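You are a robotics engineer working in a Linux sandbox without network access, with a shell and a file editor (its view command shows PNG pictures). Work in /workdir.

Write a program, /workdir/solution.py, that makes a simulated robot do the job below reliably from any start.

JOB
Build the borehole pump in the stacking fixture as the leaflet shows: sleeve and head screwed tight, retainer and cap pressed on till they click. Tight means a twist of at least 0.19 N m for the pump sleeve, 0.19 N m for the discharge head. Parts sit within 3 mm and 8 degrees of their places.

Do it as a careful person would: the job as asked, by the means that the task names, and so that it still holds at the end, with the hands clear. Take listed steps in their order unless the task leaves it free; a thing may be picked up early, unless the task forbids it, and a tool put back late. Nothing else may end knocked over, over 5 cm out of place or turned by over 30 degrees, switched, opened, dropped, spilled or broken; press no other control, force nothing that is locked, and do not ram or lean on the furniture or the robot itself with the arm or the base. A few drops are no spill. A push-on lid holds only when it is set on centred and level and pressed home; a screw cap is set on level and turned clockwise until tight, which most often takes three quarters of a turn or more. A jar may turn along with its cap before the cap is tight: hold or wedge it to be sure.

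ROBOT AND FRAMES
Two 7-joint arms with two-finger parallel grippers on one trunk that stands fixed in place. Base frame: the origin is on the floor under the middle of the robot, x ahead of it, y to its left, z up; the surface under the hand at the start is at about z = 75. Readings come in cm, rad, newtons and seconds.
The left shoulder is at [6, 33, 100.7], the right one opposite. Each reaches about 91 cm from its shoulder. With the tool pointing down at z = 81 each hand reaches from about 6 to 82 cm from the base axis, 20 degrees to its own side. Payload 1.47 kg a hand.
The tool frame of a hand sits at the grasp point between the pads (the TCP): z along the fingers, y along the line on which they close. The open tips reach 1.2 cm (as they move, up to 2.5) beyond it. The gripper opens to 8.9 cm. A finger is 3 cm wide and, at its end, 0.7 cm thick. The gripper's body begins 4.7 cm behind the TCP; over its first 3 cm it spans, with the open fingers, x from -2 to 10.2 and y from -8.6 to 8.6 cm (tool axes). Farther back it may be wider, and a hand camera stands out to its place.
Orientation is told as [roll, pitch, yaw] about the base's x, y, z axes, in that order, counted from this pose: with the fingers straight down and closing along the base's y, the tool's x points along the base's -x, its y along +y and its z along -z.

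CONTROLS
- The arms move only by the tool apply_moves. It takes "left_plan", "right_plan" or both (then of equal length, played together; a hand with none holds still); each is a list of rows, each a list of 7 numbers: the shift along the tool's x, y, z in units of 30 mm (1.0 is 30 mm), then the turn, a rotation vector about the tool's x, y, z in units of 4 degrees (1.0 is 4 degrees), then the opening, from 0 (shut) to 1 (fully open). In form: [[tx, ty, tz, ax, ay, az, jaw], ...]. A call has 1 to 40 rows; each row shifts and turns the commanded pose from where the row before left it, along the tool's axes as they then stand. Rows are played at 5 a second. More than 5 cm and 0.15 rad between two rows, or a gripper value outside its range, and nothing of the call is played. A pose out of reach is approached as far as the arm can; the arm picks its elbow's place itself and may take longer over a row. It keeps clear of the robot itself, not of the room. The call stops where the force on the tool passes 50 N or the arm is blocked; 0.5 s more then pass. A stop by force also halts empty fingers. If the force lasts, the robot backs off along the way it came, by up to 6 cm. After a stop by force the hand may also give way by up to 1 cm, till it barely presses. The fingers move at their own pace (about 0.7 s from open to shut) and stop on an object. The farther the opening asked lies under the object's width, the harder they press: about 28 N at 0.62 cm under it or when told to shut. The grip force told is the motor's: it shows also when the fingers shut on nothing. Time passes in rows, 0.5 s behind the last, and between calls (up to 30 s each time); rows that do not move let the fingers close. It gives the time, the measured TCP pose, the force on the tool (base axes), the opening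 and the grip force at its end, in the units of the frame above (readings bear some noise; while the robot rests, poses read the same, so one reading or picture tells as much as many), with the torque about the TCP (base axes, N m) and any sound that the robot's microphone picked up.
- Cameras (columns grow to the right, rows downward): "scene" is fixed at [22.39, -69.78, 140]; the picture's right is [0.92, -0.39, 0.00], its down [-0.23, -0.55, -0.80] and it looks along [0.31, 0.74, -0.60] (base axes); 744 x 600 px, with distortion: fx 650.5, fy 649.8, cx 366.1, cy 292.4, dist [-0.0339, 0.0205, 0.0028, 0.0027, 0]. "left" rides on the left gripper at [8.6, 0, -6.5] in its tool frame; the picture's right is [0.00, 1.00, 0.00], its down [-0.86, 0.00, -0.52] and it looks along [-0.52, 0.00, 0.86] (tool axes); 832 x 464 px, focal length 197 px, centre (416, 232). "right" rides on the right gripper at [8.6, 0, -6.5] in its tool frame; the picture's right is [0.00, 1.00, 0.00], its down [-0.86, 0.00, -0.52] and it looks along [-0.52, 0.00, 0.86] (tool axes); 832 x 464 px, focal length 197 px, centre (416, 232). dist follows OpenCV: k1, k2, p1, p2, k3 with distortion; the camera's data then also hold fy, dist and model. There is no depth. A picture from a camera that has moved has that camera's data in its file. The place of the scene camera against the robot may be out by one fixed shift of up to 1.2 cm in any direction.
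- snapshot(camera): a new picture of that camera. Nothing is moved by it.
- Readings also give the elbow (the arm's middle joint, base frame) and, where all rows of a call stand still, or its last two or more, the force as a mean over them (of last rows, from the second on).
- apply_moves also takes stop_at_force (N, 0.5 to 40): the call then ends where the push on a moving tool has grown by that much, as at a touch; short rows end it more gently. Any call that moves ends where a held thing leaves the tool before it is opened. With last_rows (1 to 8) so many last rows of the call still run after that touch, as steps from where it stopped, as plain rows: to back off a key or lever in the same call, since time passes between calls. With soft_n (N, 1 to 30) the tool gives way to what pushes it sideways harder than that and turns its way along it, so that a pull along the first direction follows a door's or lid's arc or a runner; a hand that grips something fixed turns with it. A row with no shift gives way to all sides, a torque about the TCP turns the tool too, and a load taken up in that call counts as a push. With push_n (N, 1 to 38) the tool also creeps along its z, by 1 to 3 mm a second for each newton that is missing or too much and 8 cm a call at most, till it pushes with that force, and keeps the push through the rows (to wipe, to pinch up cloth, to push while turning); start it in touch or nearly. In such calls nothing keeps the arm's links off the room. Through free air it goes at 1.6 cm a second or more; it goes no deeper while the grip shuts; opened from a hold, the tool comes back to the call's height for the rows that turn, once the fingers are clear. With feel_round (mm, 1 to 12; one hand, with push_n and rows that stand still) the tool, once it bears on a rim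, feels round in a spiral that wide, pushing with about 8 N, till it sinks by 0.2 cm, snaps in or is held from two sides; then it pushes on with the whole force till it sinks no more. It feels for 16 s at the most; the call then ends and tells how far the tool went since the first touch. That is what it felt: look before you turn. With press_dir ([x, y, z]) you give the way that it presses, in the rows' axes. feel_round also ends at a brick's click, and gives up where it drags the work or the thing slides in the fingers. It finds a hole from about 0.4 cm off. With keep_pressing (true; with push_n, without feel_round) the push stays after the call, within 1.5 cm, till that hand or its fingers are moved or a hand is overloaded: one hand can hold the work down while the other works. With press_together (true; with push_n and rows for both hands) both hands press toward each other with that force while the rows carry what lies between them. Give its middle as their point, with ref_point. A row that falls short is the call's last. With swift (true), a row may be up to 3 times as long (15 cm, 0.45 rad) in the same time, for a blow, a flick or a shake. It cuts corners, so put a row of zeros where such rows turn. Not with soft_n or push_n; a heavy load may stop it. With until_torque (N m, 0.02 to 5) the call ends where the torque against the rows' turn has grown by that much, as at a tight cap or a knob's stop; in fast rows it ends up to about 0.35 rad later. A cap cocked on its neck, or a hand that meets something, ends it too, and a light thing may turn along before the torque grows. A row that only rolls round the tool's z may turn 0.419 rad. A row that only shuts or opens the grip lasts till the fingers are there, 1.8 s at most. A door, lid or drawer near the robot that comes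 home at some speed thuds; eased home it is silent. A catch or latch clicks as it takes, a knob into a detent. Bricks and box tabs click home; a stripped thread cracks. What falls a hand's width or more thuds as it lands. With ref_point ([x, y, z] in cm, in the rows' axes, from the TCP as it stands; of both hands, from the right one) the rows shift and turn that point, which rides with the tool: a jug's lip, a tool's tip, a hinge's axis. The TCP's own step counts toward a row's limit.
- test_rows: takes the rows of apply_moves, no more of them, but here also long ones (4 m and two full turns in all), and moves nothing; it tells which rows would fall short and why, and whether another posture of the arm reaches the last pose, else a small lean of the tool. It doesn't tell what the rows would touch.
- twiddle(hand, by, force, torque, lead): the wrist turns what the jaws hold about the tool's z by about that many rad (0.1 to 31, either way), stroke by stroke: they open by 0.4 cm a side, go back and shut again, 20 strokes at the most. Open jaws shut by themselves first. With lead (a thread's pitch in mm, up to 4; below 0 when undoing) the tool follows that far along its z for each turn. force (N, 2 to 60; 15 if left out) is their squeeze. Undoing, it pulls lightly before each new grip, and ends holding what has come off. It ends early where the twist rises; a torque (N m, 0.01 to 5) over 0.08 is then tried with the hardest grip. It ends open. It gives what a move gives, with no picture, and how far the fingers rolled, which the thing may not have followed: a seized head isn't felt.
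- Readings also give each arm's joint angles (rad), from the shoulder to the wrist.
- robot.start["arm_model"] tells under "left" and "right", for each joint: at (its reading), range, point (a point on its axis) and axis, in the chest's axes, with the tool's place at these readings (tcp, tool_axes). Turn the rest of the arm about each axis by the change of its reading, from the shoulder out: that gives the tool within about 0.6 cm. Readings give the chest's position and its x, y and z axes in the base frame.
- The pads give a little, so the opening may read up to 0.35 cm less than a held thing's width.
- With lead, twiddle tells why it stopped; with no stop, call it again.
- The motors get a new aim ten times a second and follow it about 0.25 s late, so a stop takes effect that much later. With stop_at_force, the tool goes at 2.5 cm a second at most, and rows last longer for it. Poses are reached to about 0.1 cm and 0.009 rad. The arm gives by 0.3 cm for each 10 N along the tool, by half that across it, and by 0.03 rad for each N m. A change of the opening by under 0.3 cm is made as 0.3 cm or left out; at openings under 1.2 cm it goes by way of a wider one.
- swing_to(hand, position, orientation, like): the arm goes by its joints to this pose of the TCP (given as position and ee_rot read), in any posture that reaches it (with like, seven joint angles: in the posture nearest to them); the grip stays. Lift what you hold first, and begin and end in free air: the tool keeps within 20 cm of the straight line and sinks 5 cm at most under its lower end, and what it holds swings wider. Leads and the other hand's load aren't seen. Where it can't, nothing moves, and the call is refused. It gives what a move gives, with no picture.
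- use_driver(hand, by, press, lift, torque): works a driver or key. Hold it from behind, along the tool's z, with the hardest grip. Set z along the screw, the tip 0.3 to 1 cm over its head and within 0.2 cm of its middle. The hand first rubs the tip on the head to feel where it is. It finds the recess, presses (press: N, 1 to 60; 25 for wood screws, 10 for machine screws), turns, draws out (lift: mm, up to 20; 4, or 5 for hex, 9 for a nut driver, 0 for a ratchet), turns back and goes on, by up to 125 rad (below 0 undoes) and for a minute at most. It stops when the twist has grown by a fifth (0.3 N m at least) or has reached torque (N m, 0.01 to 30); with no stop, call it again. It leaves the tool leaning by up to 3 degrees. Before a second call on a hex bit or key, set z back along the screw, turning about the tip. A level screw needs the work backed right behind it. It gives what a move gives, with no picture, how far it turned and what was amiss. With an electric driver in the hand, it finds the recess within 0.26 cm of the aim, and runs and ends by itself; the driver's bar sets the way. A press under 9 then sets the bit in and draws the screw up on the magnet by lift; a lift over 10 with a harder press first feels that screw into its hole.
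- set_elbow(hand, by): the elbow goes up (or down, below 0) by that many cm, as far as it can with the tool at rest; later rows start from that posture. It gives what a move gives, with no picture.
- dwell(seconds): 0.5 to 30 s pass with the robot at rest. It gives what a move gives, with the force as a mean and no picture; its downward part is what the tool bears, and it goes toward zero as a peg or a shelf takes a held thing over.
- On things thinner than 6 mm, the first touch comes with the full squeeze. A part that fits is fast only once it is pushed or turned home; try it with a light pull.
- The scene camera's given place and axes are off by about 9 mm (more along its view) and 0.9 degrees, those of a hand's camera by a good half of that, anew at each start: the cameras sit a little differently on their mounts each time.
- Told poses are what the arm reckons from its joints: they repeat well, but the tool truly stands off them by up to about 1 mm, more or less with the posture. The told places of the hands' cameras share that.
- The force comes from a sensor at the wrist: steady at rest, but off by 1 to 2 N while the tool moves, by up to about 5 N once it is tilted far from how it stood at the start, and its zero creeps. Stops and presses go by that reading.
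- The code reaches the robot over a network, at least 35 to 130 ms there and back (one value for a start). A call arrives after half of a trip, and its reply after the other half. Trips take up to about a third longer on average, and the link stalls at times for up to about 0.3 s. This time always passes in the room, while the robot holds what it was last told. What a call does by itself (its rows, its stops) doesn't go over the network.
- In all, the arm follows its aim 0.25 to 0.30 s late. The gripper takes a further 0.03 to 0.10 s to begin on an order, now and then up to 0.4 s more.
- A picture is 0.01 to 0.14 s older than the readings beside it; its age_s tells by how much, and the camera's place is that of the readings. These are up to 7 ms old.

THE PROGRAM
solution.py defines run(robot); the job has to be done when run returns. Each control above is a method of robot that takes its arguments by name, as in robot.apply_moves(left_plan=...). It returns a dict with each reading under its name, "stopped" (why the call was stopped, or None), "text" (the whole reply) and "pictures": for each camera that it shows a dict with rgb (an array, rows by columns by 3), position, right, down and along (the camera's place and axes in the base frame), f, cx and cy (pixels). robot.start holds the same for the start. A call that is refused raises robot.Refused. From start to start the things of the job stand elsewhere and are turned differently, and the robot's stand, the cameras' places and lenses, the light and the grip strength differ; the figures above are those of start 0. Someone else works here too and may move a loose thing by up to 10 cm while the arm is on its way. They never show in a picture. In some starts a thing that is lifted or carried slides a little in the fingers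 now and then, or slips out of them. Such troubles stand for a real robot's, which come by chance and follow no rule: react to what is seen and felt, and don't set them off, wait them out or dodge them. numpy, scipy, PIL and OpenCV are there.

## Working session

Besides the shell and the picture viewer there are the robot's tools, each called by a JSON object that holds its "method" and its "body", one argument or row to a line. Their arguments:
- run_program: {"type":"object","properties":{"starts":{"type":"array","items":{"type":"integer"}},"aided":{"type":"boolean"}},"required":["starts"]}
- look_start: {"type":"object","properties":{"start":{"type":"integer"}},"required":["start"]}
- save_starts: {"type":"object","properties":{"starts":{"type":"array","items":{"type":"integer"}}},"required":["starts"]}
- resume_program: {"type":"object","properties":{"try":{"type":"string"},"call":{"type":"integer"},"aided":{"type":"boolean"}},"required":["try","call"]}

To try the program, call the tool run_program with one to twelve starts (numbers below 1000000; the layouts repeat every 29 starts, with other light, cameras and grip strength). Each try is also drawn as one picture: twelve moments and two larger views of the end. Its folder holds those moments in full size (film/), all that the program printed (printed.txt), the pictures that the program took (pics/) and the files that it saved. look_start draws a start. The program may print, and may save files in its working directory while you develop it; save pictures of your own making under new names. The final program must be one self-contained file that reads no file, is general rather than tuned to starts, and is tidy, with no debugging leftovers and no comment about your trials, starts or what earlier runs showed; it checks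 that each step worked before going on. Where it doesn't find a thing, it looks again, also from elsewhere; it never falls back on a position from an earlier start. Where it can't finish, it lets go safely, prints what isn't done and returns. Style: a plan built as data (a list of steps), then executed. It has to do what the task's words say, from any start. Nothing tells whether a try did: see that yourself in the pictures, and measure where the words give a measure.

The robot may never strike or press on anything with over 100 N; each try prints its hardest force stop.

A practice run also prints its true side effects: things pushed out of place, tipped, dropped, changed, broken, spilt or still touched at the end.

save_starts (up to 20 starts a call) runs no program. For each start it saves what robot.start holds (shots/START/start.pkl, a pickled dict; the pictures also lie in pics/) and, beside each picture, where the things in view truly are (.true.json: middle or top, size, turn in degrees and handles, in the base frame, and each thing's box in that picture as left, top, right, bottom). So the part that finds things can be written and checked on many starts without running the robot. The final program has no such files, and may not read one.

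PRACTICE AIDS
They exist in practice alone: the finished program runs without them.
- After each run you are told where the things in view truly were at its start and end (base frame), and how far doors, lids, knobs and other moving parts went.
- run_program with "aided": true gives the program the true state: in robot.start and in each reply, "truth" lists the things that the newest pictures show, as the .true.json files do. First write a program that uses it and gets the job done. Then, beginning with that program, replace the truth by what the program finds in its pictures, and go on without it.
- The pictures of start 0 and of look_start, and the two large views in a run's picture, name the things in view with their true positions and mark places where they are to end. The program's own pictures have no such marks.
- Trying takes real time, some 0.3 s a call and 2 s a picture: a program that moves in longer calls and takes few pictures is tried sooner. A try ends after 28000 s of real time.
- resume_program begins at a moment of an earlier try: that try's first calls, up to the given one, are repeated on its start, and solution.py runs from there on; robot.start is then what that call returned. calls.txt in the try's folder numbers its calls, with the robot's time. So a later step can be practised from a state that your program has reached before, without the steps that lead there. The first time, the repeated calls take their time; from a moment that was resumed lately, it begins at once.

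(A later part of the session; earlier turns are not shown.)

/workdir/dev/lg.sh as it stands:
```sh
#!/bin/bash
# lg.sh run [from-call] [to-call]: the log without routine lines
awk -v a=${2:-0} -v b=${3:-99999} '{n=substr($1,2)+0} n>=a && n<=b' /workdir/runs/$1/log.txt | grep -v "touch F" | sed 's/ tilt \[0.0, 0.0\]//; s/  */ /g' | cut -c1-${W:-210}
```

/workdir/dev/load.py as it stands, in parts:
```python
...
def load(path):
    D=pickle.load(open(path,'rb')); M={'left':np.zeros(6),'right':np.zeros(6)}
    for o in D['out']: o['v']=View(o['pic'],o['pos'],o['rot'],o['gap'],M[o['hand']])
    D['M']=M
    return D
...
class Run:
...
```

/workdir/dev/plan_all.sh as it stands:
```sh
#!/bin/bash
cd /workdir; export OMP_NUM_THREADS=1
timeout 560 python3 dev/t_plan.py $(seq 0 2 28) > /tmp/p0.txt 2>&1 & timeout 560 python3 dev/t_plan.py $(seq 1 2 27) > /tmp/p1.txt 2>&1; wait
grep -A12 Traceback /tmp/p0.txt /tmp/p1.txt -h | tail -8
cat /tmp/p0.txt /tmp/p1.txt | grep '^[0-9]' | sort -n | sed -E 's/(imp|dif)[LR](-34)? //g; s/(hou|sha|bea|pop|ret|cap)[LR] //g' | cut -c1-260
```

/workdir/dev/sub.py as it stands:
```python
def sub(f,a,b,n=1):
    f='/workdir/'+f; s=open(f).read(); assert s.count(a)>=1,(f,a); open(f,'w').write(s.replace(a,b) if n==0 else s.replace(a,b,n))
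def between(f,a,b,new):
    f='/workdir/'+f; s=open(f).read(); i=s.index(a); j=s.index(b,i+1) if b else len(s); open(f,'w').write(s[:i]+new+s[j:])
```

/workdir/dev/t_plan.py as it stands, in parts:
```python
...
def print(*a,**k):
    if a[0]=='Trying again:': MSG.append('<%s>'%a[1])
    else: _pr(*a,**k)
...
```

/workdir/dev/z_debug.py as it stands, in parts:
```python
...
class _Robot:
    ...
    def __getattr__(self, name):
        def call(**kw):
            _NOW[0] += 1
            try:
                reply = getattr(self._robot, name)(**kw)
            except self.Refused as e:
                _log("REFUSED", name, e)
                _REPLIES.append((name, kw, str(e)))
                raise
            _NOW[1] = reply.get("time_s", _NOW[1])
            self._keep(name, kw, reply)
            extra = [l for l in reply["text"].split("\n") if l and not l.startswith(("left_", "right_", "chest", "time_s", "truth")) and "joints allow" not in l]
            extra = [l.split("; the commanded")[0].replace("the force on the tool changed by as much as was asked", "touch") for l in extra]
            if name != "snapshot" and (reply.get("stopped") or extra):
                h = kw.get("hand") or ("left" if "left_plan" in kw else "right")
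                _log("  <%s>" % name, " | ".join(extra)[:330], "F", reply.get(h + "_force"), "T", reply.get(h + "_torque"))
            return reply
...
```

{"method": "run_program", "body": {
  "starts": [2,6,10,11,12,7,1,4],
  "aided": true
}}

```text
start 2: the program ran to its end; ended at 533 s after 200 calls; force stops 1, the hardest at 50 N; side effects: none; picture: runs/017_start2/film.png
truly, at the start (base frame, cm): intake housing middle [59.1, 33.3, 77.8], turned -41.0 degrees; pump shaft middle [52.9, 20.9, 82.5], turned -72.0 degrees; stage impeller middle [24.5, 23.3, 76.2], turned 99.0 degrees; stage diffuser middle [38.2, -7.5, 76.2], turned -111.0 degrees; stage impeller middle [19.3, 36.0, 76.2], turned -51.0 degrees; stage diffuser middle [29.4, -6.9, 76.2], turned 99.0 degrees; stage impeller middle [37.9, 33.6, 76.2], turned 37.0 degrees; stage diffuser middle [33.7, -17.5, 76.2], turned -128.0 degrees; stage impeller middle [45.5, 36.9, 76.2], turned 165.0 degrees; stage diffuser middle [20.7, -2.0, 76.2], turned 92.0 degrees; top bearing middle [25.1, 12.5, 75.8], turned 75.0 degrees; valve poppet middle [59.3, -33.6, 76.8], turned -79.0 degrees; pump sleeve middle [38.5, 17.5, 77.7], turned 6.0 degrees; discharge head middle [28.6, 3.6, 77.5], turned -124.0 degrees; valve retainer middle [44.2, -18.3, 75.9], turned 53.0 degrees; outlet cap middle [46.3, -10.0, 75.6], turned -123.0 degrees
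truly, at the end (base frame, cm): 
Trying again: the housing has been moved
Trying again: the housing is not where it was seen
Trying again: the housing slipped out of the fingers
Trying again: the left hand was stopped on its way: stopped in row 15 (left hand): the force on the tool passed its limit at 50 N (the readings are from after the stop); the commanded pose is now the measured one
Stopped: the housing is not to be seen. Not fitted: housing, shaft, impeller, diffuser, impeller, diffuser, impeller, diffuser, impeller, diffuser, bearing, sleeve, head, poppet, retainer, cap.

start 6: the program ran to its end; ended at 1185 s after 614 calls; force stops 0; side effects: none; picture: runs/017_start6/film.png
truly, at the start (base frame, cm): intake housing middle [41.6, -9.7, 77.8], turned 111.0 degrees; pump shaft middle [56.5, 16.6, 82.5], turned -84.0 degrees; stage impeller middle [59.6, 36.3, 76.2], turned -59.0 degrees; stage diffuser middle [43.0, -25.6, 76.2], turned 68.0 degrees; stage impeller middle [73.7, 24.2, 76.2], turned 120.0 degrees; stage diffuser middle [46.0, 11.2, 76.2], turned -10.0 degrees; stage impeller middle [46.1, 30.6, 76.2], turned -143.0 degrees; stage diffuser middle [53.4, -33.6, 76.2], turned 95.0 degrees; stage impeller middle [60.8, 9.0, 76.2], turned -13.0 degrees; stage diffuser middle [32.8, -20.7, 76.2], turned -7.0 degrees; top bearing middle [61.7, -0.4, 75.8], turned -179.0 degrees; valve poppet middle [53.3, -41.9, 76.8], turned -93.0 degrees; pump sleeve middle [56.2, -11.8, 77.7], turned 58.0 degrees; discharge head middle [58.2, -24.8, 77.5], turned -58.0 degrees; valve retainer middle [36.6, -32.9, 75.9], turned 23.0 degrees; outlet cap middle [64.8, -37.8, 75.6], turned -79.0 degrees
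truly, at the end (base frame, cm): intake housing middle [53.0, 0.0, 78.8], turned 91.0 degrees; pump shaft middle [53.0, 0.0, 85.9], turned -89.0 degrees; stage diffuser middle [53.1, 0.0, 87.6], turned 82.0 degrees; stage diffuser middle [53.0, 0.0, 82.8], turned 51.0 degrees; stage diffuser middle [53.0, 0.0, 85.2], turned 51.0 degrees; stage diffuser middle [53.0, 0.0, 90.0], turned 23.0 degrees; top bearing middle [53.0, 0.0, 92.0], turned -178.0 degrees; pump sleeve middle [53.0, 0.0, 87.3], turned 146.0 degrees; discharge head middle [53.0, 0.0, 95.0], turned -31.0 degrees; valve retainer middle [53.0, 0.0, 97.8], turned 53.0 degrees; outlet cap middle [53.0, 0.0, 98.4], turned -49.0 degrees
Trying again: the diffuser needs a second look
Trying again: the head does not come to rest on its seat
The pump is built.

start 10: the program ran to its end; ended at 983 s after 443 calls; force stops 0; side effects: none; picture: runs/017_start10/film.png
truly, at the start (base frame, cm): intake housing middle [34.4, 32.2, 77.8], turned 156.0 degrees; pump shaft middle [47.5, 28.3, 82.5], turned -130.0 degrees; stage impeller middle [24.3, 31.1, 76.2], turned 22.0 degrees; stage diffuser middle [48.8, -31.4, 76.2], turned -156.0 degrees; stage impeller middle [21.8, 50.7, 76.2], turned -98.0 degrees; stage diffuser middle [40.5, 2.0, 76.2], turned -59.0 degrees; stage impeller middle [30.2, 41.0, 76.2], turned 80.0 degrees; stage diffuser middle [31.3, 22.6, 76.2], turned -2.0 degrees; stage impeller middle [42.4, 61.6, 76.2], turned 25.0 degrees; stage diffuser middle [30.3, -19.2, 76.2], turned 56.0 degrees; top bearing middle [45.1, 47.1, 75.8], turned 116.0 degrees; valve poppet middle [27.8, 11.8, 76.8], turned -104.0 degrees; pump sleeve middle [26.4, -4.6,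 77.7], turned -71.0 degrees; discharge head middle [40.9, -16.1, 77.5], turned 90.0 degrees; valve retainer middle [52.0, 0.7, 75.9], turned -107.0 degrees; outlet cap middle [49.3, -16.3, 75.6], turned -20.0 degrees
truly, at the end (base frame, cm): intake housing middle [43.0, 15.0, 78.8], turned 151.0 degrees; pump shaft middle [43.0, 15.0, 85.9], turned -148.0 degrees; stage diffuser middle [43.0, 15.0, 85.2], turned -111.0 degrees; stage diffuser middle [43.0, 15.0, 87.6], turned -57.0 degrees; stage diffuser middle [43.0, 15.0, 82.8], turned -121.0 degrees; stage diffuser middle [43.0, 15.0, 90.0], turned -34.0 degrees; top bearing middle [43.0, 15.0, 92.0], turned 72.0 degrees; valve poppet middle [43.1, 15.1, 96.5], turned -106.0 degrees; pump sleeve middle [43.0, 15.0, 87.3], turned 104.0 degrees; discharge head middle [43.0, 15.0, 95.0], turned 106.0 degrees; valve retainer middle [43.0, 15.0, 97.8], turned -78.0 degrees; outlet cap middle [43.0, 15.0, 98.4], turned 8.0 degrees; shaft block middle [47.5, 28.3, 76.2], turned -130.0 degrees
Trying again: the diffuser needs a second look
Trying again: the poppet needs a second look
The pump is built.

start 11: the program ran to its end; ended at 978 s after 522 calls; force stops 0; side effects: none; picture: runs/017_start11/film.png
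truly, at the start (base frame, cm): intake housing middle [47.3, -10.2, 77.8], turned -179.0 degrees; pump shaft middle [51.5, 14.2, 82.5], turned -100.0 degrees; stage impeller middle [28.1, 19.5, 76.2], turned 7.0 degrees; stage diffuser middle [43.4, -29.7, 76.2], turned -14.0 degrees; stage impeller middle [70.5, 29.9, 76.2], turned 3.0 degrees; stage diffuser middle [29.1, -6.8, 76.2], turned -87.0 degrees; stage impeller middle [46.7, 33.3, 76.2], turned 59.0 degrees; stage diffuser middle [53.3, -18.5, 76.2], turned 34.0 degrees; stage impeller middle [40.2, 25.5, 76.2], turned 7.0 degrees; stage diffuser middle [42.0, -39.1, 76.2], turned 171.0 degrees; top bearing middle [47.4, 24.3, 75.8], turned -161.0 degrees; valve poppet middle [58.7, -26.3, 76.8], turned -100.0 degrees; pump sleeve middle [33.9, -17.3, 77.7], turned 27.0 degrees; discharge head middle [57.1, 5.8, 77.5], turned 83.0 degrees; valve retainer middle [52.4, -39.2, 75.9], turned 57.0 degrees; outlet cap middle [30.7, -30.5, 75.6], turned -40.0 degrees
truly, at the end (base frame, cm): intake housing middle [48.0, 0.0, 78.8], turned -150.0 degrees; stage diffuser middle [48.0, 0.0, 82.8], turned 91.0 degrees; stage diffuser middle [48.0, 0.0, 87.6], turned -87.0 degrees; stage diffuser middle [48.0, 0.0, 85.2], turned 50.0 degrees; stage diffuser middle [48.0, 0.0, 90.0], turned -126.0 degrees; top bearing middle [48.0, 0.0, 92.0], turned 168.0 degrees; valve poppet middle [58.7, -26.3, 76.8], turned -100.0 degrees; pump sleeve middle [43.3, -18.8, 81.7], turned -119.0 degrees; discharge head middle [59.2, 11.4, 77.5], turned -24.0 degrees; valve retainer middle [52.4, -39.2, 75.9], turned 57.0 degrees; outlet cap middle [30.7, -30.5, 75.6], turned -40.0 degrees
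Trying again: the diffuser needs a second look
Trying again: the head has been moved
Trying again: the head slipped out of the fingers
Stopped: the sleeve cannot be taken hold of. Not fitted: sleeve, head, poppet, retainer, cap.

start 12: the program ran to its end; ended at 252 s after 121 calls; force stops 0; side effects: none; picture: runs/017_start12/film.png
truly, at the start (base frame, cm): intake housing middle [64.1, 28.8, 77.8], turned 59.0 degrees; pump shaft middle [68.1, 12.1, 82.5], turned -91.0 degrees; stage impeller middle [53.4, 27.0, 76.2], turned 61.0 degrees; stage diffuser middle [50.0, -47.7, 76.2], turned -84.0 degrees; stage impeller middle [49.9, 2.8, 76.2], turned -131.0 degrees; stage diffuser middle [40.9, -5.6, 76.2], turned 150.0 degrees; stage impeller middle [40.4, 17.6, 76.2], turned 66.0 degrees; stage diffuser middle [49.5, -26.7, 76.2], turned 93.0 degrees; stage impeller middle [52.3, 39.7, 76.2], turned 159.0 degrees; stage diffuser middle [62.1, -11.8, 76.2], turned -26.0 degrees; top bearing middle [52.1, 12.9, 75.8], turned 90.0 degrees; valve poppet middle [52.1, -35.9, 76.8], turned 108.0 degrees; pump sleeve middle [49.0, -15.9, 77.7], turned 171.0 degrees; discharge head middle [75.8, -36.1, 77.5], turned -29.0 degrees; valve retainer middle [64.1, -39.9, 75.9], turned 128.0 degrees; outlet cap middle [60.2, -26.3, 75.6], turned -78.0 degrees
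truly, at the end (base frame, cm): intake housing middle [64.1, 28.8, 77.8], turned 59.0 degrees; pump shaft middle [68.1, 12.1, 82.5], turned -91.0 degrees; stage impeller middle [53.4, 27.0, 76.2], turned 61.0 degrees; stage diffuser middle [50.0, -47.7, 76.2], turned -84.0 degrees; stage impeller middle [49.9, 2.8, 76.2], turned -131.0 degrees; stage diffuser middle [40.9, -5.6, 76.2], turned 150.0 degrees; stage impeller middle [40.4, 17.6, 76.2], turned 66.0 degrees; stage diffuser middle [49.5, -26.7, 76.2], turned 93.0 degrees; stage impeller middle [52.3, 39.7, 76.2], turned 159.0 degrees; stage diffuser middle [62.1, -11.8, 76.2], turned -26.0 degrees; top bearing middle [52.1, 12.9, 75.8], turned 90.0 degrees; valve poppet middle [52.1, -35.9, 76.8], turned 108.0 degrees; pump sleeve middle [50.8, -15.9, 81.7], turned 15.0 degrees; discharge head middle [75.8, -36.1, 77.5], turned -29.0 degrees; valve retainer middle [64.1, -39.9, 75.9], turned 128.0 degrees; outlet cap middle [60.2, -26.3, 75.6], turned -78.0 degrees
Trying again: the housing is not where it was seen
Trying again: the housing is not where it was seen
Trying again: the housing is not where it was seen
Trying again: the housing is not where it was seen
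Trying again: the housing is not where it was seen
Trying again: the housing is not where it was seen
Trying again: the housing is not where it was seen
Trying again: the housing is not where it was seen
Stopped: the housing could not be fitted. Not fitted: housing, shaft, impeller, diffuser, impeller, diffuser, impeller, diffuser, impeller, diffuser, bearing, sleeve, head, poppet, retainer, cap.

start 7: the program ran to its end; ended at 849 s after 368 calls; force stops 0; side effects: none; picture: runs/017_start7/film.png
truly, at the start (base frame, cm): intake housing middle [32.7, -4.6, 77.8], turned 148.0 degrees; pump shaft middle [51.9, 15.7, 82.5], turned -103.0 degrees; stage impeller middle [35.6, 17.1, 76.2], turned 146.0 degrees; stage diffuser middle [33.1, -14.3, 76.2], turned -178.0 degrees; stage impeller middle [28.0, 2.9, 76.2], turned 180.0 degrees; stage diffuser middle [28.9, -21.0, 76.2], turned 95.0 degrees; stage impeller middle [28.0, 11.8, 76.2], turned 120.0 degrees; stage diffuser middle [24.5, -9.7, 76.2], turned -9.0 degrees; stage impeller middle [40.4, 31.9, 76.2], turned 14.0 degrees; stage diffuser middle [54.2, -43.7, 76.2], turned -120.0 degrees; top bearing middle [32.7, 33.6, 75.8], turned 110.0 degrees; valve poppet middle [32.1, -39.6, 76.8], turned 66.0 degrees; pump sleeve middle [50.1, -8.7, 77.7], turned 118.0 degrees; discharge head middle [46.4, -17.4, 77.5], turned -91.0 degrees; valve retainer middle [53.0, -32.9, 75.9], turned -154.0 degrees; outlet cap middle [30.6, -30.2, 75.6], turned 54.0 degrees
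truly, at the end (base frame, cm): intake housing middle [43.0, 0.0, 78.8], turned 151.0 degrees; pump shaft middle [43.0, 0.0, 85.9], turned -168.0 degrees; stage diffuser middle [43.1, 0.1, 87.6], turned -158.0 degrees; stage diffuser middle [43.1, 0.1, 90.0], turned 112.0 degrees; stage diffuser middle [43.0, 0.0, 85.2], turned 23.0 degrees; stage diffuser middle [43.0, 0.0, 82.8], turned 1.0 degrees; top bearing middle [43.0, 0.0, 92.0], turned -53.0 degrees; valve poppet middle [43.0, 0.0, 96.5], turned 6.0 degrees; pump sleeve middle [43.0, 0.0, 87.3], turned -50.0 degrees; discharge head middle [43.0, 0.0, 95.0], turned -62.0 degrees; valve retainer middle [43.0, 0.0, 97.8], turned -110.0 degrees; outlet cap middle [43.0, 0.0, 98.4], turned -172.0 degrees
Trying again: the diffuser needs a second look
The pump is built.

start 1: the program ran to its end; ended at 976 s after 590 calls; force stops 0; side effects: none; picture: runs/017_start1/film.png
truly, at the start (base frame, cm): intake housing middle [42.6, 30.3, 77.8], turned 177.0 degrees; pump shaft middle [55.9, 34.3, 82.5], turned -83.0 degrees; stage impeller middle [34.1, 30.2, 76.2], turned -68.0 degrees; stage diffuser middle [39.8, 21.4, 76.2], turned -22.0 degrees; stage impeller middle [34.6, 52.3, 76.2], turned -45.0 degrees; stage diffuser middle [52.9, 3.7, 76.2], turned 91.0 degrees; stage impeller middle [36.3, 14.1, 76.2], turned 22.0 degrees; stage diffuser middle [62.0, 0.0, 76.2], turned 60.0 degrees; stage impeller middle [56.3, 59.6, 76.2], turned -35.0 degrees; stage diffuser middle [54.6, -9.6, 76.2], turned 172.0 degrees; top bearing middle [40.6, 40.7, 75.8], turned 166.0 degrees; valve poppet middle [44.6, -10.4, 76.8], turned 50.0 degrees; pump sleeve middle [60.9, 22.8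, 77.7], turned -43.0 degrees; discharge head middle [66.5, -17.1, 77.5], turned -48.0 degrees; valve retainer middle [35.2, -9.0, 75.9], turned 124.0 degrees; outlet cap middle [38.2, -25.0, 75.6], turned -163.0 degrees
truly, at the end (base frame, cm): intake housing middle [53.0, 15.0, 78.8], turned 149.0 degrees; pump shaft middle [53.0, 15.0, 85.9], turned -127.0 degrees; stage diffuser middle [53.0, 15.0, 82.8], turned -38.0 degrees; stage diffuser middle [53.0, 15.0, 85.2], turned 92.0 degrees; stage diffuser middle [53.0, 15.1, 90.0], turned 60.0 degrees; stage diffuser middle [53.0, 15.0, 87.6], turned -172.0 degrees; top bearing middle [53.0, 15.0, 92.0], turned 135.0 degrees; valve poppet middle [44.6, -10.4, 76.8], turned 50.0 degrees; pump sleeve middle [40.4, 32.9, 81.7], turned 2.0 degrees; discharge head middle [46.4, 47.0, 77.5], turned -36.0 degrees; valve retainer middle [35.2, -9.0, 75.9], turned 124.0 degrees; outlet cap middle [38.2, -25.0, 75.6], turned -163.0 degrees; shaft block middle [55.8, 34.5, 76.2], turned -83.0 degrees
Trying again: the sleeve is not where it was seen
Trying again: the housing is not where it was seen
Trying again: the housing is not where it was seen
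Trying again: the sleeve is not where it was seen
Trying again: the shaft needs a second look
Trying again: the diffuser does not come to rest on its seat
Trying again: the diffuser needs a second look
Trying again: the bearing needs a second look
Trying again: the head does not come to rest on its seat
Trying again: the head does not come to rest on its seat
Trying again: the head does not come to rest on its seat
Trying again: the head does not come to rest on its seat
Trying again: the head does not come to rest on its seat
Trying again: the head does not come to rest on its seat
Trying again: the head does not come to rest on its seat
Trying again: the head does not come to rest on its seat
Stopped: the sleeve could not be fitted. Not fitted: sleeve, head, poppet, retainer, cap.

start 4: the program ran to its end; ended at 1484 s after 798 calls; force stops 0; side effects: none; picture: runs/017_start4/film.png
truly, at the start (base frame, cm): intake housing middle [62.2, -4.7, 77.8], turned 1.0 degrees; pump shaft middle [62.8, 31.9, 82.5], turned -83.0 degrees; stage impeller middle [54.6, 42.3, 76.2], turned 90.0 degrees; stage diffuser middle [46.2, -23.3, 76.2], turned -58.0 degrees; stage impeller middle [73.8, 35.1, 76.2], turned -7.0 degrees; stage diffuser middle [68.0, -18.0, 76.2], turned -67.0 degrees; stage impeller middle [41.6, 32.7, 76.2], turned 95.0 degrees; stage diffuser middle [71.3, 14.0, 76.2], turned 95.0 degrees; stage impeller middle [43.4, 49.9, 76.2], turned -56.0 degrees; stage diffuser middle [43.0, 1.0, 76.2], turned 95.0 degrees; top bearing middle [46.8, 13.8, 75.8], turned -125.0 degrees; valve poppet middle [58.7, -34.6, 76.8], turned -130.0 degrees; pump sleeve middle [60.0, 20.6, 77.7], turned 7.0 degrees; discharge head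 middle [49.0, -9.3, 77.5], turned 76.0 degrees; valve retainer middle [55.8, -18.3, 75.9], turned 57.0 degrees; outlet cap middle [87.1, -18.5, 75.6], turned 128.0 degrees
truly, at the end (base frame, cm): intake housing middle [63.0, 10.0, 78.8], turned 32.0 degrees; pump shaft middle [68.1, -8.4, 75.7], turned 92.0 degrees; stage impeller middle [72.2, 6.9, 77.3], turned 70.0 degrees; stage diffuser middle [68.9, 8.6, 77.2], turned -171.0 degrees; stage impeller middle [71.8, 16.5, 76.2], turned -175.0 degrees; stage diffuser middle [72.8, 11.0, 77.4], turned -36.0 degrees; stage impeller middle [72.8, 11.1, 77.3], turned -32.0 degrees; stage diffuser middle [76.1, 17.7, 77.4], turned -96.0 degrees; stage impeller middle [69.0, 8.6, 77.1], turned -30.0 degrees; stage diffuser middle [71.8, 7.0, 77.4], turned 70.0 degrees; top bearing middle [76.3, 2.7, 75.9], turned 179.0 degrees; pump sleeve middle [63.0, 10.0, 87.3], turned 74.0 degrees; discharge head middle [63.0, 10.0, 95.0], turned 107.0 degrees; valve retainer middle [63.0, 10.0, 97.8], turned 86.0 degrees; outlet cap middle [63.0, 10.0, 98.4], turned 114.0 degrees; shaft block middle [62.7, 31.8, 76.2], turned -83.0 degrees
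Trying again: the impeller does not come to rest on its seat
Trying again: the diffuser has been moved
Trying again: the sleeve does not come to rest on its seat
Trying again: the sleeve is not where it was seen
Trying again: the head slipped out of the fingers
Trying again: the sleeve is not where it was seen
The pump is built.
```

```bash
cd /workdir; W=170 dev/lg.sh 017_start12 0 70 | grep -v "calib n" | tail -32
```

```text
[30 76s] bench touch at 0.10 True
[32 79s] SET DOWN sleeve [50.8, -15.9, 75.0] tilt 0 yaw 0
[32 79s] choose left housing [64.0, 28.4, 75.0] tilt 0 yaw 0 spin 180 lean 0.00
[36 90s] fit housing r7 sup 0.63 at [64.32, 29.01, 75.0] d [0.36, 0.56, 0.0]
[36 90s] foot_angle 30.0 n1
[38 94s] fit housing r7 sup 0.60 at [63.98, 29.05, 75.0] d [-0.34, 0.04, 0.0]
[41 98s] fit housing r4 sup 0.32 at [64.13, 29.03, 75.0] d [0.15, -0.02, 0.0]
[41 98s] forget housing [64.0, 29.0, 75.0] tilt 0 yaw 0 dropped False
[41 98s] search ['housing'] -> []
[43 100s] PRINT Trying again: the housing is not where it was seen
[45 106s] search ['housing'] -> [('housing', [64.1, 28.4])]
[45 106s] choose left housing [64.1, 28.4, 75.0] tilt 0 yaw 0 spin 180 lean 0.00
[47 112s] fit housing r7 sup 0.65 at [64.32, 29.0, 75.0] d [0.2, 0.6, 0.0]
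[47 112s] foot_angle 28.5 n1
[49 115s] fit housing r7 sup 0.56 at [63.97, 29.11, 75.0] d [-0.35, 0.11, 0.0]
[52 119s] fit housing r4 sup 0.31 at [64.17, 29.03, 75.0] d [0.2, -0.07, 0.0]
[52 119s] forget housing [64.0, 29.1, 75.0] tilt 0 yaw 0 dropped False
[52 119s] search ['housing'] -> []
[54 122s] PRINT Trying again: the housing is not where it was seen
[56 128s] search ['housing'] -> [('housing', [64.1, 28.4])]
[56 128s] choose left housing [64.1, 28.4, 75.0] tilt 0 yaw 0 spin 180 lean 0.00
[58 134s] fit housing r7 sup 0.69 at [64.29, 29.03, 75.0] d [0.19, 0.66, 0.0]
[58 134s] foot_angle 31.5 n1
[60 137s] fit housing r7 sup 0.59 at [63.96, 29.09, 75.0] d [-0.33, 0.06, 0.0]
[63 141s] fit housing r4 sup 0.32 at [64.13, 29.28, 75.0] d [0.16, 0.18, 0.0]
[63 141s] forget housing [64.0, 29.1, 75.0] tilt 0 yaw 0 dropped False
[63 141s] search ['housing'] -> []
[65 143s] PRINT Trying again: the housing is not where it was seen
[67 149s] search ['housing'] -> [('housing', [64.1, 28.5])]
[67 149s] choose left housing [64.1, 28.5, 75.0] tilt 0 yaw 0 spin 180 lean 0.00
[69 155s] fit housing r7 sup 0.71 at [64.27, 29.05, 75.0] d [0.21, 0.6, 0.0]
[69 155s] foot_angle 30.0 n1
```

```bash
cd /workdir && W=190 dev/lg.sh 017_start2 20 200 | grep -v "calib n" | tail -75
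```

```text
[112 267s] suspects ['housing [50.8, 12.2, 75.0] tilt 90 yaw -150', 'housing [51.0, 12.3, 75.0] tilt 90 yaw 34', 'housing [49.9, 12.4, 75.0] tilt 0 yaw 0', 'housing [50.8, 12.7, 75.0] tilt 9
[115 276s] suspects ['housing [50.8, 12.2, 75.0] tilt 90 yaw -151', 'housing [50.5, 12.7, 75.0] tilt 90 yaw -169', 'housing [51.1, 12.3, 75.0] tilt 90 yaw 34', 'housing [50.3, 13.0, 75.0] ti
[120 288s] examine n2 housing [43.7, 1.4, 76.0] tilt 180 yaw 0 sup 0.22
[123 302s] <apply_moves> stops so far: 1, the hardest at 50 N | stopped in row 15 (left hand): the force on the tool passed its limit at 50 N (the readings are from after the stop) F [-0.2, 
[123 302s] PRINT Trying again: the left hand was stopped on its way: stopped in row 15 (left hand): the force on the tool passed its limit at 50 N (the readings are from after the stop); the
[124 304s] <apply_moves> stops so far: 1, the hardest at 50 N F [-0.1, 0.1, 0.1] T [-0.01, 0.0, -0.01]
[125 304s] suspects ['housing [50.3, 13.3, 75.0] tilt 90 yaw 58', 'housing [50.6, 13.5, 75.0] tilt 90 yaw -128', 'housing [50.5, 13.0, 75.0] tilt 0 yaw 0', 'housing [50.5, 13.1, 75.0] tilt 1
[126 309s] <apply_moves> stops so far: 1, the hardest at 50 N F [0.1, -0.4, -0.1] T [0.05, 0.03, 0.0]
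[128 313s] <apply_moves> stops so far: 1, the hardest at 50 N F [0.1, -0.5, -0.4] T [0.08, 0.02, 0.0]
[129 313s] examine n2 housing [50.3, 13.4, 75.0] tilt 90 yaw 62 sup 0.51
[130 319s] <apply_moves> stops so far: 1, the hardest at 50 N F [0.0, -0.2, -0.5] T [0.02, 0.0, 0.0]
[132 323s] <apply_moves> stops so far: 1, the hardest at 50 N F [-0.3, -0.1, -0.4] T [0.01, -0.05, 0.0]
[133 323s] examine n2 housing [15.7, 62.4, 75.0] tilt 90 yaw -55 sup 0.34
[134 329s] <apply_moves> stops so far: 1, the hardest at 50 N F [-0.1, -0.5, -0.1] T [0.06, -0.01, 0.0]
[135 331s] <swing_to> stops so far: 1, the hardest at 50 N F [0.2, 0.0, -0.4] T [-0.01, 0.03, 0.0]
[136 336s] <apply_moves> stops so far: 1, the hardest at 50 N F [0.1, 0.0, 0.0] T [-0.01, 0.01, 0.01]
[137 336s] examine n1 housing [18.4, 25.5, 75.0] tilt 180 yaw 0 sup 0.28
[138 342s] <apply_moves> stops so far: 1, the hardest at 50 N F [0.1, 0.1, 0.0] T [-0.02, 0.0, 0.01]
[139 349s] <apply_moves> stops so far: 1, the hardest at 50 N F [0.4, -0.1, -0.4] T [0.01, 0.07, 0.01]
[141 354s] <apply_moves> stops so far: 1, the hardest at 50 N F [-0.1, -0.3, 0.0] T [0.04, -0.01, 0.01]
[142 354s] examine n2 housing [16.4, 13.5, 75.0] tilt 180 yaw 0 sup 0.26
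[143 359s] <apply_moves> stops so far: 1, the hardest at 50 N F [-0.3, 0.0, -0.2] T [0.0, -0.05, 0.0]
[144 359s] suspects ['housing [50.4, 13.5, 75.0] tilt 90 yaw -122', 'housing [50.3, 13.4, 75.0] tilt 90 yaw 58', 'housing [50.5, 13.3, 75.0] tilt 0 yaw 0', 'housing [16.3, 38.9, 75.0] tilt 9
[145 365s] <apply_moves> stops so far: 1, the hardest at 50 N F [0.3, -0.4, -0.2] T [0.05, 0.05, 0.0]
[147 369s] <apply_moves> stops so far: 1, the hardest at 50 N F [0.0, -0.5, -0.4] T [0.07, 0.01, 0.01]
[148 369s] examine n2 housing [41.0, 9.1, 76.0] tilt 180 yaw 0 sup 0.23
[149 375s] <apply_moves> stops so far: 1, the hardest at 50 N F [0.0, 0.0, -0.2] T [0.0, 0.0, 0.0]
[150 380s] <apply_moves> stops so far: 1, the hardest at 50 N F [0.2, -0.1, 0.0] T [0.01, 0.02, 0.02]
[151 380s] examine n1 housing [16.0, 24.6, 75.0] tilt 180 yaw 0 sup 0.20
[152 387s] <apply_moves> stops so far: 1, the hardest at 50 N F [0.1, 0.0, -0.2] T [0.0, 0.01, 0.01]
[153 390s] <apply_moves> stops so far: 1, the hardest at 50 N F [0.4, -0.3, -0.4] T [0.04, 0.06, 0.03]
[154 390s] suspects ['housing [50.5, 13.5, 75.0] tilt 90 yaw -128', 'housing [50.2, 13.1, 75.0] tilt 90 yaw 49', 'housing [50.0, 13.6, 75.0] tilt 0 yaw 0', 'housing [40.3, 9.9, 76.0] tilt 18
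[155 394s] <apply_moves> stops so far: 1, the hardest at 50 N F [0.2, -0.3, -0.1] T [0.04, 0.03, 0.0]
[156 399s] <apply_moves> stops so far: 1, the hardest at 50 N F [0.3, -0.2, -0.1] T [0.02, 0.03, 0.01]
[158 403s] <apply_moves> stops so far: 1, the hardest at 50 N F [0.3, -0.1, 0.0] T [0.01, 0.03, 0.01]
[159 403s] examine n2 housing [42.6, 0.6, 76.0] tilt 180 yaw 0 sup 0.19
[160 408s] <apply_moves> stops so far: 1, the hardest at 50 N F [0.1, 0.0, 0.0] T [0.0, 0.0, 0.01]
[162 412s] <apply_moves> stops so far: 1, the hardest at 50 N F [0.1, 0.0, 0.1] T [0.01, 0.02, 0.01]
[163 412s] examine n2 housing [17.9, -19.3, 75.0] tilt 180 yaw 0 sup 0.20
[164 420s] <apply_moves> stops so far: 1, the hardest at 50 N F [0.1, 0.0, 0.0] T [0.01, 0.01, 0.01]
[165 423s] <swing_to> stops so far: 1, the hardest at 50 N F [0.0, 0.1, 0.0] T [-0.01, 0.01, 0.01]
[166 426s] <apply_moves> stops so far: 1, the hardest at 50 N F [0.5, -0.8, -0.4] T [0.12, 0.07, 0.03]
[167 426s] suspects ['housing [50.2, 13.3, 75.0] tilt 90 yaw -116', 'housing [49.6, 13.0, 75.0] tilt 90 yaw -13', 'housing [50.2, 12.9, 75.0] tilt 90 yaw 167', 'housing [49.8, 12.4, 75.0] ti
[168 431s] <apply_moves> stops so far: 1, the hardest at 50 N F [0.4, 0.0, -0.4] T [-0.01, 0.05, 0.0]
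[169 435s] <apply_moves> stops so far: 1, the hardest at 50 N F [0.0, 0.0, -0.2] T [0.01, -0.02, 0.0]
[170 435s] suspects ['housing [51.2, 12.9, 75.0] tilt 90 yaw -153', 'housing [50.2, 13.0, 75.0] tilt 180 yaw 0', 'housing [50.7, 13.2, 75.0] tilt 90 yaw 37', 'housing [51.1, 12.9, 75.0] tilt
[171 441s] <apply_moves> stops so far: 1, the hardest at 50 N F [0.0, 0.2, 0.0] T [-0.02, 0.0, 0.0]
[172 444s] <apply_moves> stops so far: 1, the hardest at 50 N F [0.6, -0.8, -0.3] T [0.11, 0.09, 0.04]
[173 444s] suspects ['housing [51.0, 12.4, 75.0] tilt 90 yaw 33', 'housing [51.0, 13.0, 75.0] tilt 90 yaw -147', 'housing [50.2, 13.0, 75.0] tilt 180 yaw 0', 'housing [51.1, 12.8, 75.0] tilt
[174 449s] <apply_moves> stops so far: 1, the hardest at 50 N F [0.2, -0.4, -0.3] T [0.04, 0.02, 0.01]
[175 453s] <apply_moves> stops so far: 1, the hardest at 50 N F [0.0, -0.1, -0.1] T [0.01, -0.01, 0.01]
[177 457s] <apply_moves> stops so far: 1, the hardest at 50 N F [0.0, 0.0, -0.1] T [0.01, -0.02, 0.01]
[178 457s] examine n2 housing [45.4, 1.0, 76.0] tilt 90 yaw -102 sup 0.29
[179 466s] <apply_moves> stops so far: 1, the hardest at 50 N F [0.2, 0.0, 0.1] T [0.02, 0.02, 0.0]
[180 466s] suspects ['housing [47.8, 10.8, 76.0] tilt 90 yaw -45', 'housing [45.2, 0.6, 76.0] tilt 180 yaw 0', 'housing [48.5, 9.7, 76.0] tilt 90 yaw 144', 'housing [40.5, 0.4, 76.0] tilt 0 
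[181 472s] <apply_moves> stops so far: 1, the hardest at 50 N F [-0.1, 0.1, 0.0] T [-0.01, -0.02, 0.0]
[182 476s] <apply_moves> stops so far: 1, the hardest at 50 N F [0.7, -0.5, -0.4] T [0.06, 0.1, 0.01]
[184 480s] <apply_moves> stops so far: 1, the hardest at 50 N F [0.3, -0.7, -0.3] T [0.08, 0.05, 0.01]
[185 480s] examine n2 housing [50.3, 13.2, 75.0] tilt 180 yaw 0 sup 0.47
[186 487s] <apply_moves> stops so far: 1, the hardest at 50 N F [0.1, -0.5, -0.3] T [0.06, 0.01, 0.01]
[187 489s] <apply_moves> stops so far: 1, the hardest at 50 N F [-0.1, 0.0, -0.1] T [0.01, -0.01, 0.01]
[189 492s] <apply_moves> stops so far: 1, the hardest at 50 N F [-0.1, -0.1, -0.1] T [0.02, -0.02, 0.01]
[190 492s] examine n2 housing [15.8, -52.5, 75.0] tilt 180 yaw 0 sup 0.31
[191 499s] <apply_moves> stops so far: 1, the hardest at 50 N F [0.0, -0.2, -0.1] T [0.03, 0.01, 0.01]
[192 499s] suspects ['housing [50.3, 12.6, 75.0] tilt 90 yaw 69', 'housing [50.3, 12.6, 75.0] tilt 90 yaw -111', 'housing [50.0, 13.2, 75.0] tilt 0 yaw 0', 'housing [50.0, 12.2, 75.0] tilt 9
[193 504s] <apply_moves> stops so far: 1, the hardest at 50 N F [0.1, 0.1, 0.2] T [0.0, 0.01, 0.0]
[194 504s] suspects ['housing [49.3, 13.3, 75.0] tilt 90 yaw 45', 'housing [48.2, 12.9, 75.0] tilt 90 yaw 105', 'housing [48.1, 13.2, 75.0] tilt 90 yaw -75', 'housing [49.7, 13.7, 75.0] tilt
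[195 510s] <apply_moves> stops so far: 1, the hardest at 50 N F [0.1, -0.2, -0.1] T [0.03, 0.01, 0.01]
[197 514s] <apply_moves> stops so far: 1, the hardest at 50 N F [0.1, 0.0, -0.2] T [0.01, 0.02, 0.0]
[198 514s] examine n2 housing [40.0, 1.3, 76.0] tilt 180 yaw 0 sup 0.21
[198 514s] suspects ['housing [50.4, 13.5, 75.0] tilt 90 yaw -122', 'housing [50.3, 13.4, 75.0] tilt 90 yaw 58', 'housing [50.3, 13.4, 75.0] tilt 0 yaw 0', 'housing [50.4, 13.3, 75.0] tilt 1
[198 514s] PRINT Stopped: the housing is not to be seen. Not fitted: housing, shaft, impeller, diffuser, impeller, diffuser, impeller, diffuser, impeller, diffuser, bearing, sleeve, head, po
[199 529s] <apply_moves> stops so far: 1, the hardest at 50 N F [0.0, 0.3, -0.1] T [-0.03, -0.01, 0.01]
[200 533s] <swing_to> stops so far: 1, the hardest at 50 N F [-0.1, 0.3, 0.0] T [-0.03, -0.01, 0.01]
[200 533s] cpu 111 s
```

```bash
cd /workdir && sed -i 's/grep -v "touch F" | sed /sed "s\/stops so far: [0-9]*, the hardest at [0-9]* N\/\/" | grep -v -E "touch F|> +F " | sed /' dev/lg.sh && sed -i 's/and "joints allow" not in l\]/and "joints allow" not in l and "stops so far" not in l]/' dev/z_debug.py; W=150 dev/lg.sh 017_start2 0 112 | grep -v "calib n" | tail -42; grep "calib n" runs/017_start12/log.txt runs/012_start12/log.txt runs/017_start1/log.txt| cut -c1-150; grep "fit housing" runs/012_start12/log.txt | head -4
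```

```text
[30 76s] bench touch at 0.08 True
[32 79s] SET DOWN sleeve [36.0, -30.9, 75.0] tilt 0 yaw 0
[32 79s] choose left housing [59.0, 33.3, 75.0] tilt 0 yaw 0 spin 180 lean 0.00
[36 87s] fit housing r7 sup 0.40 at [57.44, 33.93, 75.0] d [-1.51, 0.63, 0.0]
[36 87s] foot_angle 15.0 n1
[38 90s] fit housing r3 sup 0.11 at [57.45, 33.91, 75.0] d [0.01, -0.02, 0.0]
[38 90s] forget housing [57.4, 33.9, 75.0] tilt 0 yaw 0 dropped False
[38 90s] search ['housing'] -> [('housing', [64.4, 28.3])]
[38 90s] PRINT Trying again: the housing has been moved
[38 90s] choose left housing [64.4, 28.3, 75.0] tilt 0 yaw 0 spin 180 lean 0.00
[40 93s] fit housing r7 sup 0.83 at [64.2, 28.1, 75.0] d [-0.21, -0.17, 0.0]
[40 93s] foot_angle 43.5 n1
[42 96s] fit housing r7 sup 0.68 at [64.47, 28.17, 75.0] d [0.27, 0.07, 0.0]
[45 100s] fit housing r4 sup 0.40 at [64.54, 28.24, 75.0] d [0.07, 0.07, 0.0]
[45 100s] forget housing [64.5, 28.2, 75.0] tilt 0 yaw 0 dropped False
[45 100s] search ['housing'] -> []
[47 103s] PRINT Trying again: the housing is not where it was seen
[49 105s] search ['housing'] -> [('housing', [64.2, 27.9])]
[49 105s] choose left housing [64.2, 27.9, 75.0] tilt 0 yaw 0 spin 180 lean 0.00
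[51 109s] fit housing r7 sup 0.80 at [64.17, 28.1, 75.0] d [0.01, 0.19, 0.0]
[51 109s] foot_angle 43.5 n1
[53 112s] fit housing r7 sup 0.70 at [64.44, 28.22, 75.0] d [0.28, 0.12, 0.0]
[56 116s] fit housing r4 sup 0.40 at [64.53, 28.29, 75.0] d [0.09, 0.07, 0.0]
[57 118s] closed gap 5.60 joints [-0.2, 0.6, 0.4, 1.7, -0.3, 0.8, 0.3]
[59 122s] <apply_moves> heard: thud | stopped in row 8 (left hand): the held thing left the tool F [0.0, -0.7, -0.1] T [0.1, 0.01, 0.01]
[59 122s] PRINT Trying again: the housing slipped out of the fingers
[61 125s] forget housing [54.5, 19.6, 92.8] tilt 0 yaw -144 dropped True
[61 125s] recover -> False
[63 127s] suspects ['housing [50.6, 13.1, 75.0] tilt 0 yaw 0', 'housing [50.3, 13.4, 75.0] tilt 90 yaw 58', 'housing [50.8, 13.6, 75.0] tilt 90 yaw -1
[67 136s] examine n2 housing [49.8, 13.3, 75.0] tilt 180 yaw 135 sup 0.45
[71 148s] examine n2 housing [15.7, 62.1, 75.0] tilt 90 yaw -54 sup 0.30
[74 159s] examine n1 housing [16.1, 25.7, 75.0] tilt 180 yaw 0 sup 0.29
[78 167s] examine n2 housing [16.1, 4.8, 75.0] tilt 90 yaw -75 sup 0.19
[82 182s] suspects ['housing [50.3, 13.5, 75.0] tilt 90 yaw -121', 'housing [50.3, 13.4, 75.0] tilt 90 yaw 58', 'housing [50.6, 13.2, 75.0] tilt 0 yaw
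[86 192s] examine n2 housing [40.9, 9.1, 76.0] tilt 180 yaw 0 sup 0.25
[89 205s] examine n1 housing [16.5, 27.2, 75.0] tilt 90 yaw -163 sup 0.24
[92 215s] suspects ['housing [50.2, 13.3, 75.0] tilt 90 yaw 58', 'housing [50.0, 13.6, 75.0] tilt 0 yaw 0', 'housing [50.1, 13.3, 75.0] tilt 90 yaw -1
[97 227s] examine n2 housing [17.7, -17.7, 75.0] tilt 180 yaw 0 sup 0.19
[101 237s] examine n2 housing [43.5, 1.1, 76.0] tilt 90 yaw -147 sup 0.20
[105 249s] suspects ['housing [50.1, 13.0, 75.0] tilt 90 yaw -120', 'housing [49.8, 12.4, 75.0] tilt 90 yaw 58', 'housing [50.0, 12.5, 75.0] tilt 0 ya
[109 258s] examine n2 housing [15.7, 57.5, 75.0] tilt 90 yaw -54 sup 0.30
[112 267s] suspects ['housing [50.8, 12.2, 75.0] tilt 90 yaw -150', 'housing [51.0, 12.3, 75.0] tilt 90 yaw 34', 'housing [49.9, 12.4, 75.0] tilt 0 ya
runs/017_start12/log.txt:[8 23s] calib n3 [-0.218, -0.057, -0.124, 0.009, -0.001, -0.002] fixture [57.86, -0.02, 75.0] yaw 0.003 sup 0.82
runs/017_start12/log.txt:[13 34s] calib n3 [0.521, -0.503, -0.312, 0.004, -0.018, 0.001] fixture [57.66, -0.16, 75.0] yaw 0.004 sup 0.85
runs/017_start12/log.txt:[19 52s] calib n5 [0.627, -0.407, -0.408, 0.002, -0.013, 0.0] fixture [57.76, -0.06, 75.0] yaw -0.001 sup 0.84
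runs/017_start12/log.txt:[19 52s] calib n2 [-0.392, 0.132, 0.091, 0.005, -0.002, -0.001] fixture [57.74, 0.13, 75.0] yaw -0.001 sup 0.88
runs/012_start12/log.txt:[8 22s] calib n3 [-0.089, -0.079, -0.183, 0.01, 0.003, -0.0] fixture [57.9, -0.05, 75.0] yaw 0.002 sup 0.70
runs/012_start12/log.txt:[13 33s] calib n3 [0.489, -0.44, -0.283, 0.003, -0.019, 0.002] fixture [57.64, -0.16, 75.0] yaw -0.001 sup 0.84
runs/012_start12/log.txt:[19 50s] calib n5 [0.614, -0.417, -0.39, 0.003, -0.013, 0.002] fixture [57.76, -0.05, 75.0] yaw -0.000 sup 0.80
runs/012_start12/log.txt:[26 69s] calib n5 [0.164, 0.0, -0.414, 0.007, 0.009, 0.002] fixture [57.98, -0.08, 75.0] yaw -0.000 sup 0.69
runs/017_start1/log.txt:[7 20s] calib n3 [-0.484, -0.033, -0.324, 0.009, -0.016, -0.003] fixture [53.18, 15.2, 75.0] yaw 0.006 sup 0.73
runs/017_start1/log.txt:[13 33s] calib n3 [0.099, 0.316, 0.743, -0.003, -0.006, -0.005] fixture [53.04, 14.97, 75.0] yaw -0.002 sup 0.88
runs/017_start1/log.txt:[19 52s] calib n5 [0.116, 0.512, 0.557, -0.007, -0.006, -0.003] fixture [53.0, 15.02, 75.0] yaw 0.003 sup 0.85
runs/017_start1/log.txt:[19 52s] calib n2 [-0.347, 0.338, -0.068, 0.001, -0.007, -0.001] fixture [52.99, 15.42, 75.0] yaw 0.005 sup 0.80
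[45 107s]     fit housing r7 sup 0.83 at [64.07, 28.58, 75.0] d [0.03, 0.09, 0.0] tilt [0.0, 0.0]
[47 110s]     fit housing r7 sup 0.86 at [64.11, 28.72, 75.0] d [0.04, 0.14, 0.0] tilt [0.0, 0.0]
[50 114s]     fit housing r4 sup 0.89 at [64.07, 28.74, 75.0] d [-0.04, 0.02, 0.0] tilt [0.0, 0.0]
[54 120s]     fit housing r3 sup 0.93 at [54.84, 1.35, 78.99] d [-0.02, -0.08, 0.04] tilt [-0.1, 0.2]
```

```bash
cd /workdir && python3 - <<'EOF'
exec(open('/workdir/dev/load.py').read())
r=Run('017_start2')
for n in (120,121,122,123):
    name,kw,rep=r.R[n]
    print(n,name,list(kw)[:2],rep.get('left_position'),rep.get('left_ee_rot'),rep.get('left_joint angles'),rep.get('right_position'),rep.get('left_elbow'))
for n in (63,122,125):
    t=r.R[n][2].get('truth') or []
    print(n,[(x['name'],x['centre'],x.get('tilt')) for x in t if 'housing' in x['name'] or 'shaft' in x['name']])
EOF
grep -n -E "PRINT|BUILT|TRIAL|choose|SET" runs/017_start4/log.txt | cut -c1-130 | tail -42
```

```text
120 snapshot ['camera'] None None None None None
121 apply_moves ['right_plan'] [32.1, 51.95, 103.03] [-0.001, -0.002, -2.51] [-0.099, -0.593, -0.41, 2.346, -0.232, 1.356, 0.237] [31.98, -51.95, 102.9] [-6.51, 33.9, 127.7]
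122 swing_to ['hand', 'position'] [32.1, 51.94, 103.03] [-0.001, -0.002, -2.51] [-0.099, -0.593, -0.41, 2.346, -0.232, 1.356, 0.237] [32.01, -52.0, 103.01] [-6.51, 33.9, 127.7]
123 apply_moves ['left_plan'] [69.05, 27.79, 87.29] [0.004, -0.002, 2.381] [0.195, 0.651, -0.155, 1.405, 0.108, 1.098, -0.74] [31.98, -52.02, 102.98] [27.6, 29.59, 120.91]
63 []
122 []
125 []
234:[388 640s] choose left impeller [73.8, 35.0, 75.0] tilt 0 yaw 0 spin 180 lean 0.00
282:[470 755s] BUILT impeller
283:[470 755s] choose left diffuser [71.3, 13.9, 75.0] tilt 0 yaw 0 spin 180 lean 0.00
293:[486 797s] BUILT diffuser
294:[486 797s] choose left bearing [46.9, 13.7, 75.0] tilt 0 yaw 0 spin 180 lean 0.00
304:[503 822s] BUILT bearing
305:[503 822s] choose left head [49.1, -9.4, 75.0] tilt 0 yaw 0 spin 135 lean 0.00
322:[525 860s] SET DOWN head [49.1, -9.2, 75.0] tilt 0 yaw 0
323:[525 860s] TRIAL proved True tilt [0.0]
324:[525 860s] choose left sleeve [52.3, 23.6, 75.0] tilt 0 yaw 0 spin 60 lean 0.00
359:[584 937s] PRINT Trying again: the sleeve does not come to rest on its seat
364:[590 952s] SET DOWN sleeve [50.0, 24.0, 75.0] tilt 0 yaw 0
365:[590 952s] choose left sleeve [50.0, 24.0, 75.0] tilt 0 yaw 0 spin 15 lean 0.00
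369:[592 953s] PRINT Trying again: the sleeve is not where it was seen
370:[592 953s] choose left sleeve [45.8, 25.1, 75.0] tilt 90 yaw -13 spin 0 lean -1.05
378:[605 976s] SET DOWN sleeve [50.0, 24.0, 75.0] tilt 0 yaw 0
379:[605 976s] choose left head [49.1, -9.2, 75.0] tilt 0 yaw 0 spin 30 lean 0.00
384:[612 987s] PRINT Trying again: the head slipped out of the fingers
387:[615 990s] choose left head [48.9, -9.3, 75.0] tilt 0 yaw 0 spin 30 lean 0.00
396:[624 1002s] PRINT Trying again: the sleeve is not where it was seen
401:[630 1013s] SET DOWN head [48.1, 38.0, 75.0] tilt 0 yaw 0
402:[630 1013s] choose left head [48.1, 38.0, 75.0] tilt 0 yaw 0 spin 120 lean 0.00
419:[652 1046s] SET DOWN head [48.0, 38.0, 75.0] tilt 0 yaw 0
420:[652 1046s] TRIAL proved True tilt [3.1]
421:[652 1046s] choose left sleeve [51.6, 24.8, 75.0] tilt 180 yaw 0 spin 165 lean 2.15
429:[665 1070s] SET DOWN sleeve [50.1, 23.9, 75.0] tilt 90 yaw 165
430:[665 1070s] choose right sleeve [50.1, 23.9, 75.0] tilt 90 yaw 165 spin 0 lean 0.79
438:[679 1102s] SET DOWN sleeve [51.9, -6.0, 75.0] tilt 0 yaw 0
439:[679 1102s] choose left sleeve [51.9, -6.0, 75.0] tilt 0 yaw 0 spin 255 lean 0.00
451:[699 1235s] BUILT sleeve
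452:[699 1235s] choose left head [48.0, 38.0, 75.0] tilt 0 yaw 0 spin 180 lean 0.00
463:[716 1333s] BUILT head
464:[716 1333s] choose right poppet [58.6, -34.9, 75.0] tilt 0 yaw 0 spin 180 lean -0.26
475:[732 1362s] BUILT poppet
476:[732 1362s] choose left retainer [55.8, -18.5, 75.0] tilt 0 yaw 0 spin 135 lean 0.00
493:[756 1405s] BUILT retainer
494:[756 1405s] choose None
495:[756 1405s] choose right cap [87.2, -18.8, 75.0] tilt 0 yaw 0 spin 225 lean -0.75
502:[770 1434s] SET DOWN cap [56.1, -7.9, 75.0] tilt 0 yaw 0
503:[770 1434s] choose left cap [56.1, -7.9, 75.0] tilt 0 yaw 0 spin 270 lean 0.00
520:[797 1480s] BUILT cap
521:[797 1480s] PRINT The pump is built.
```

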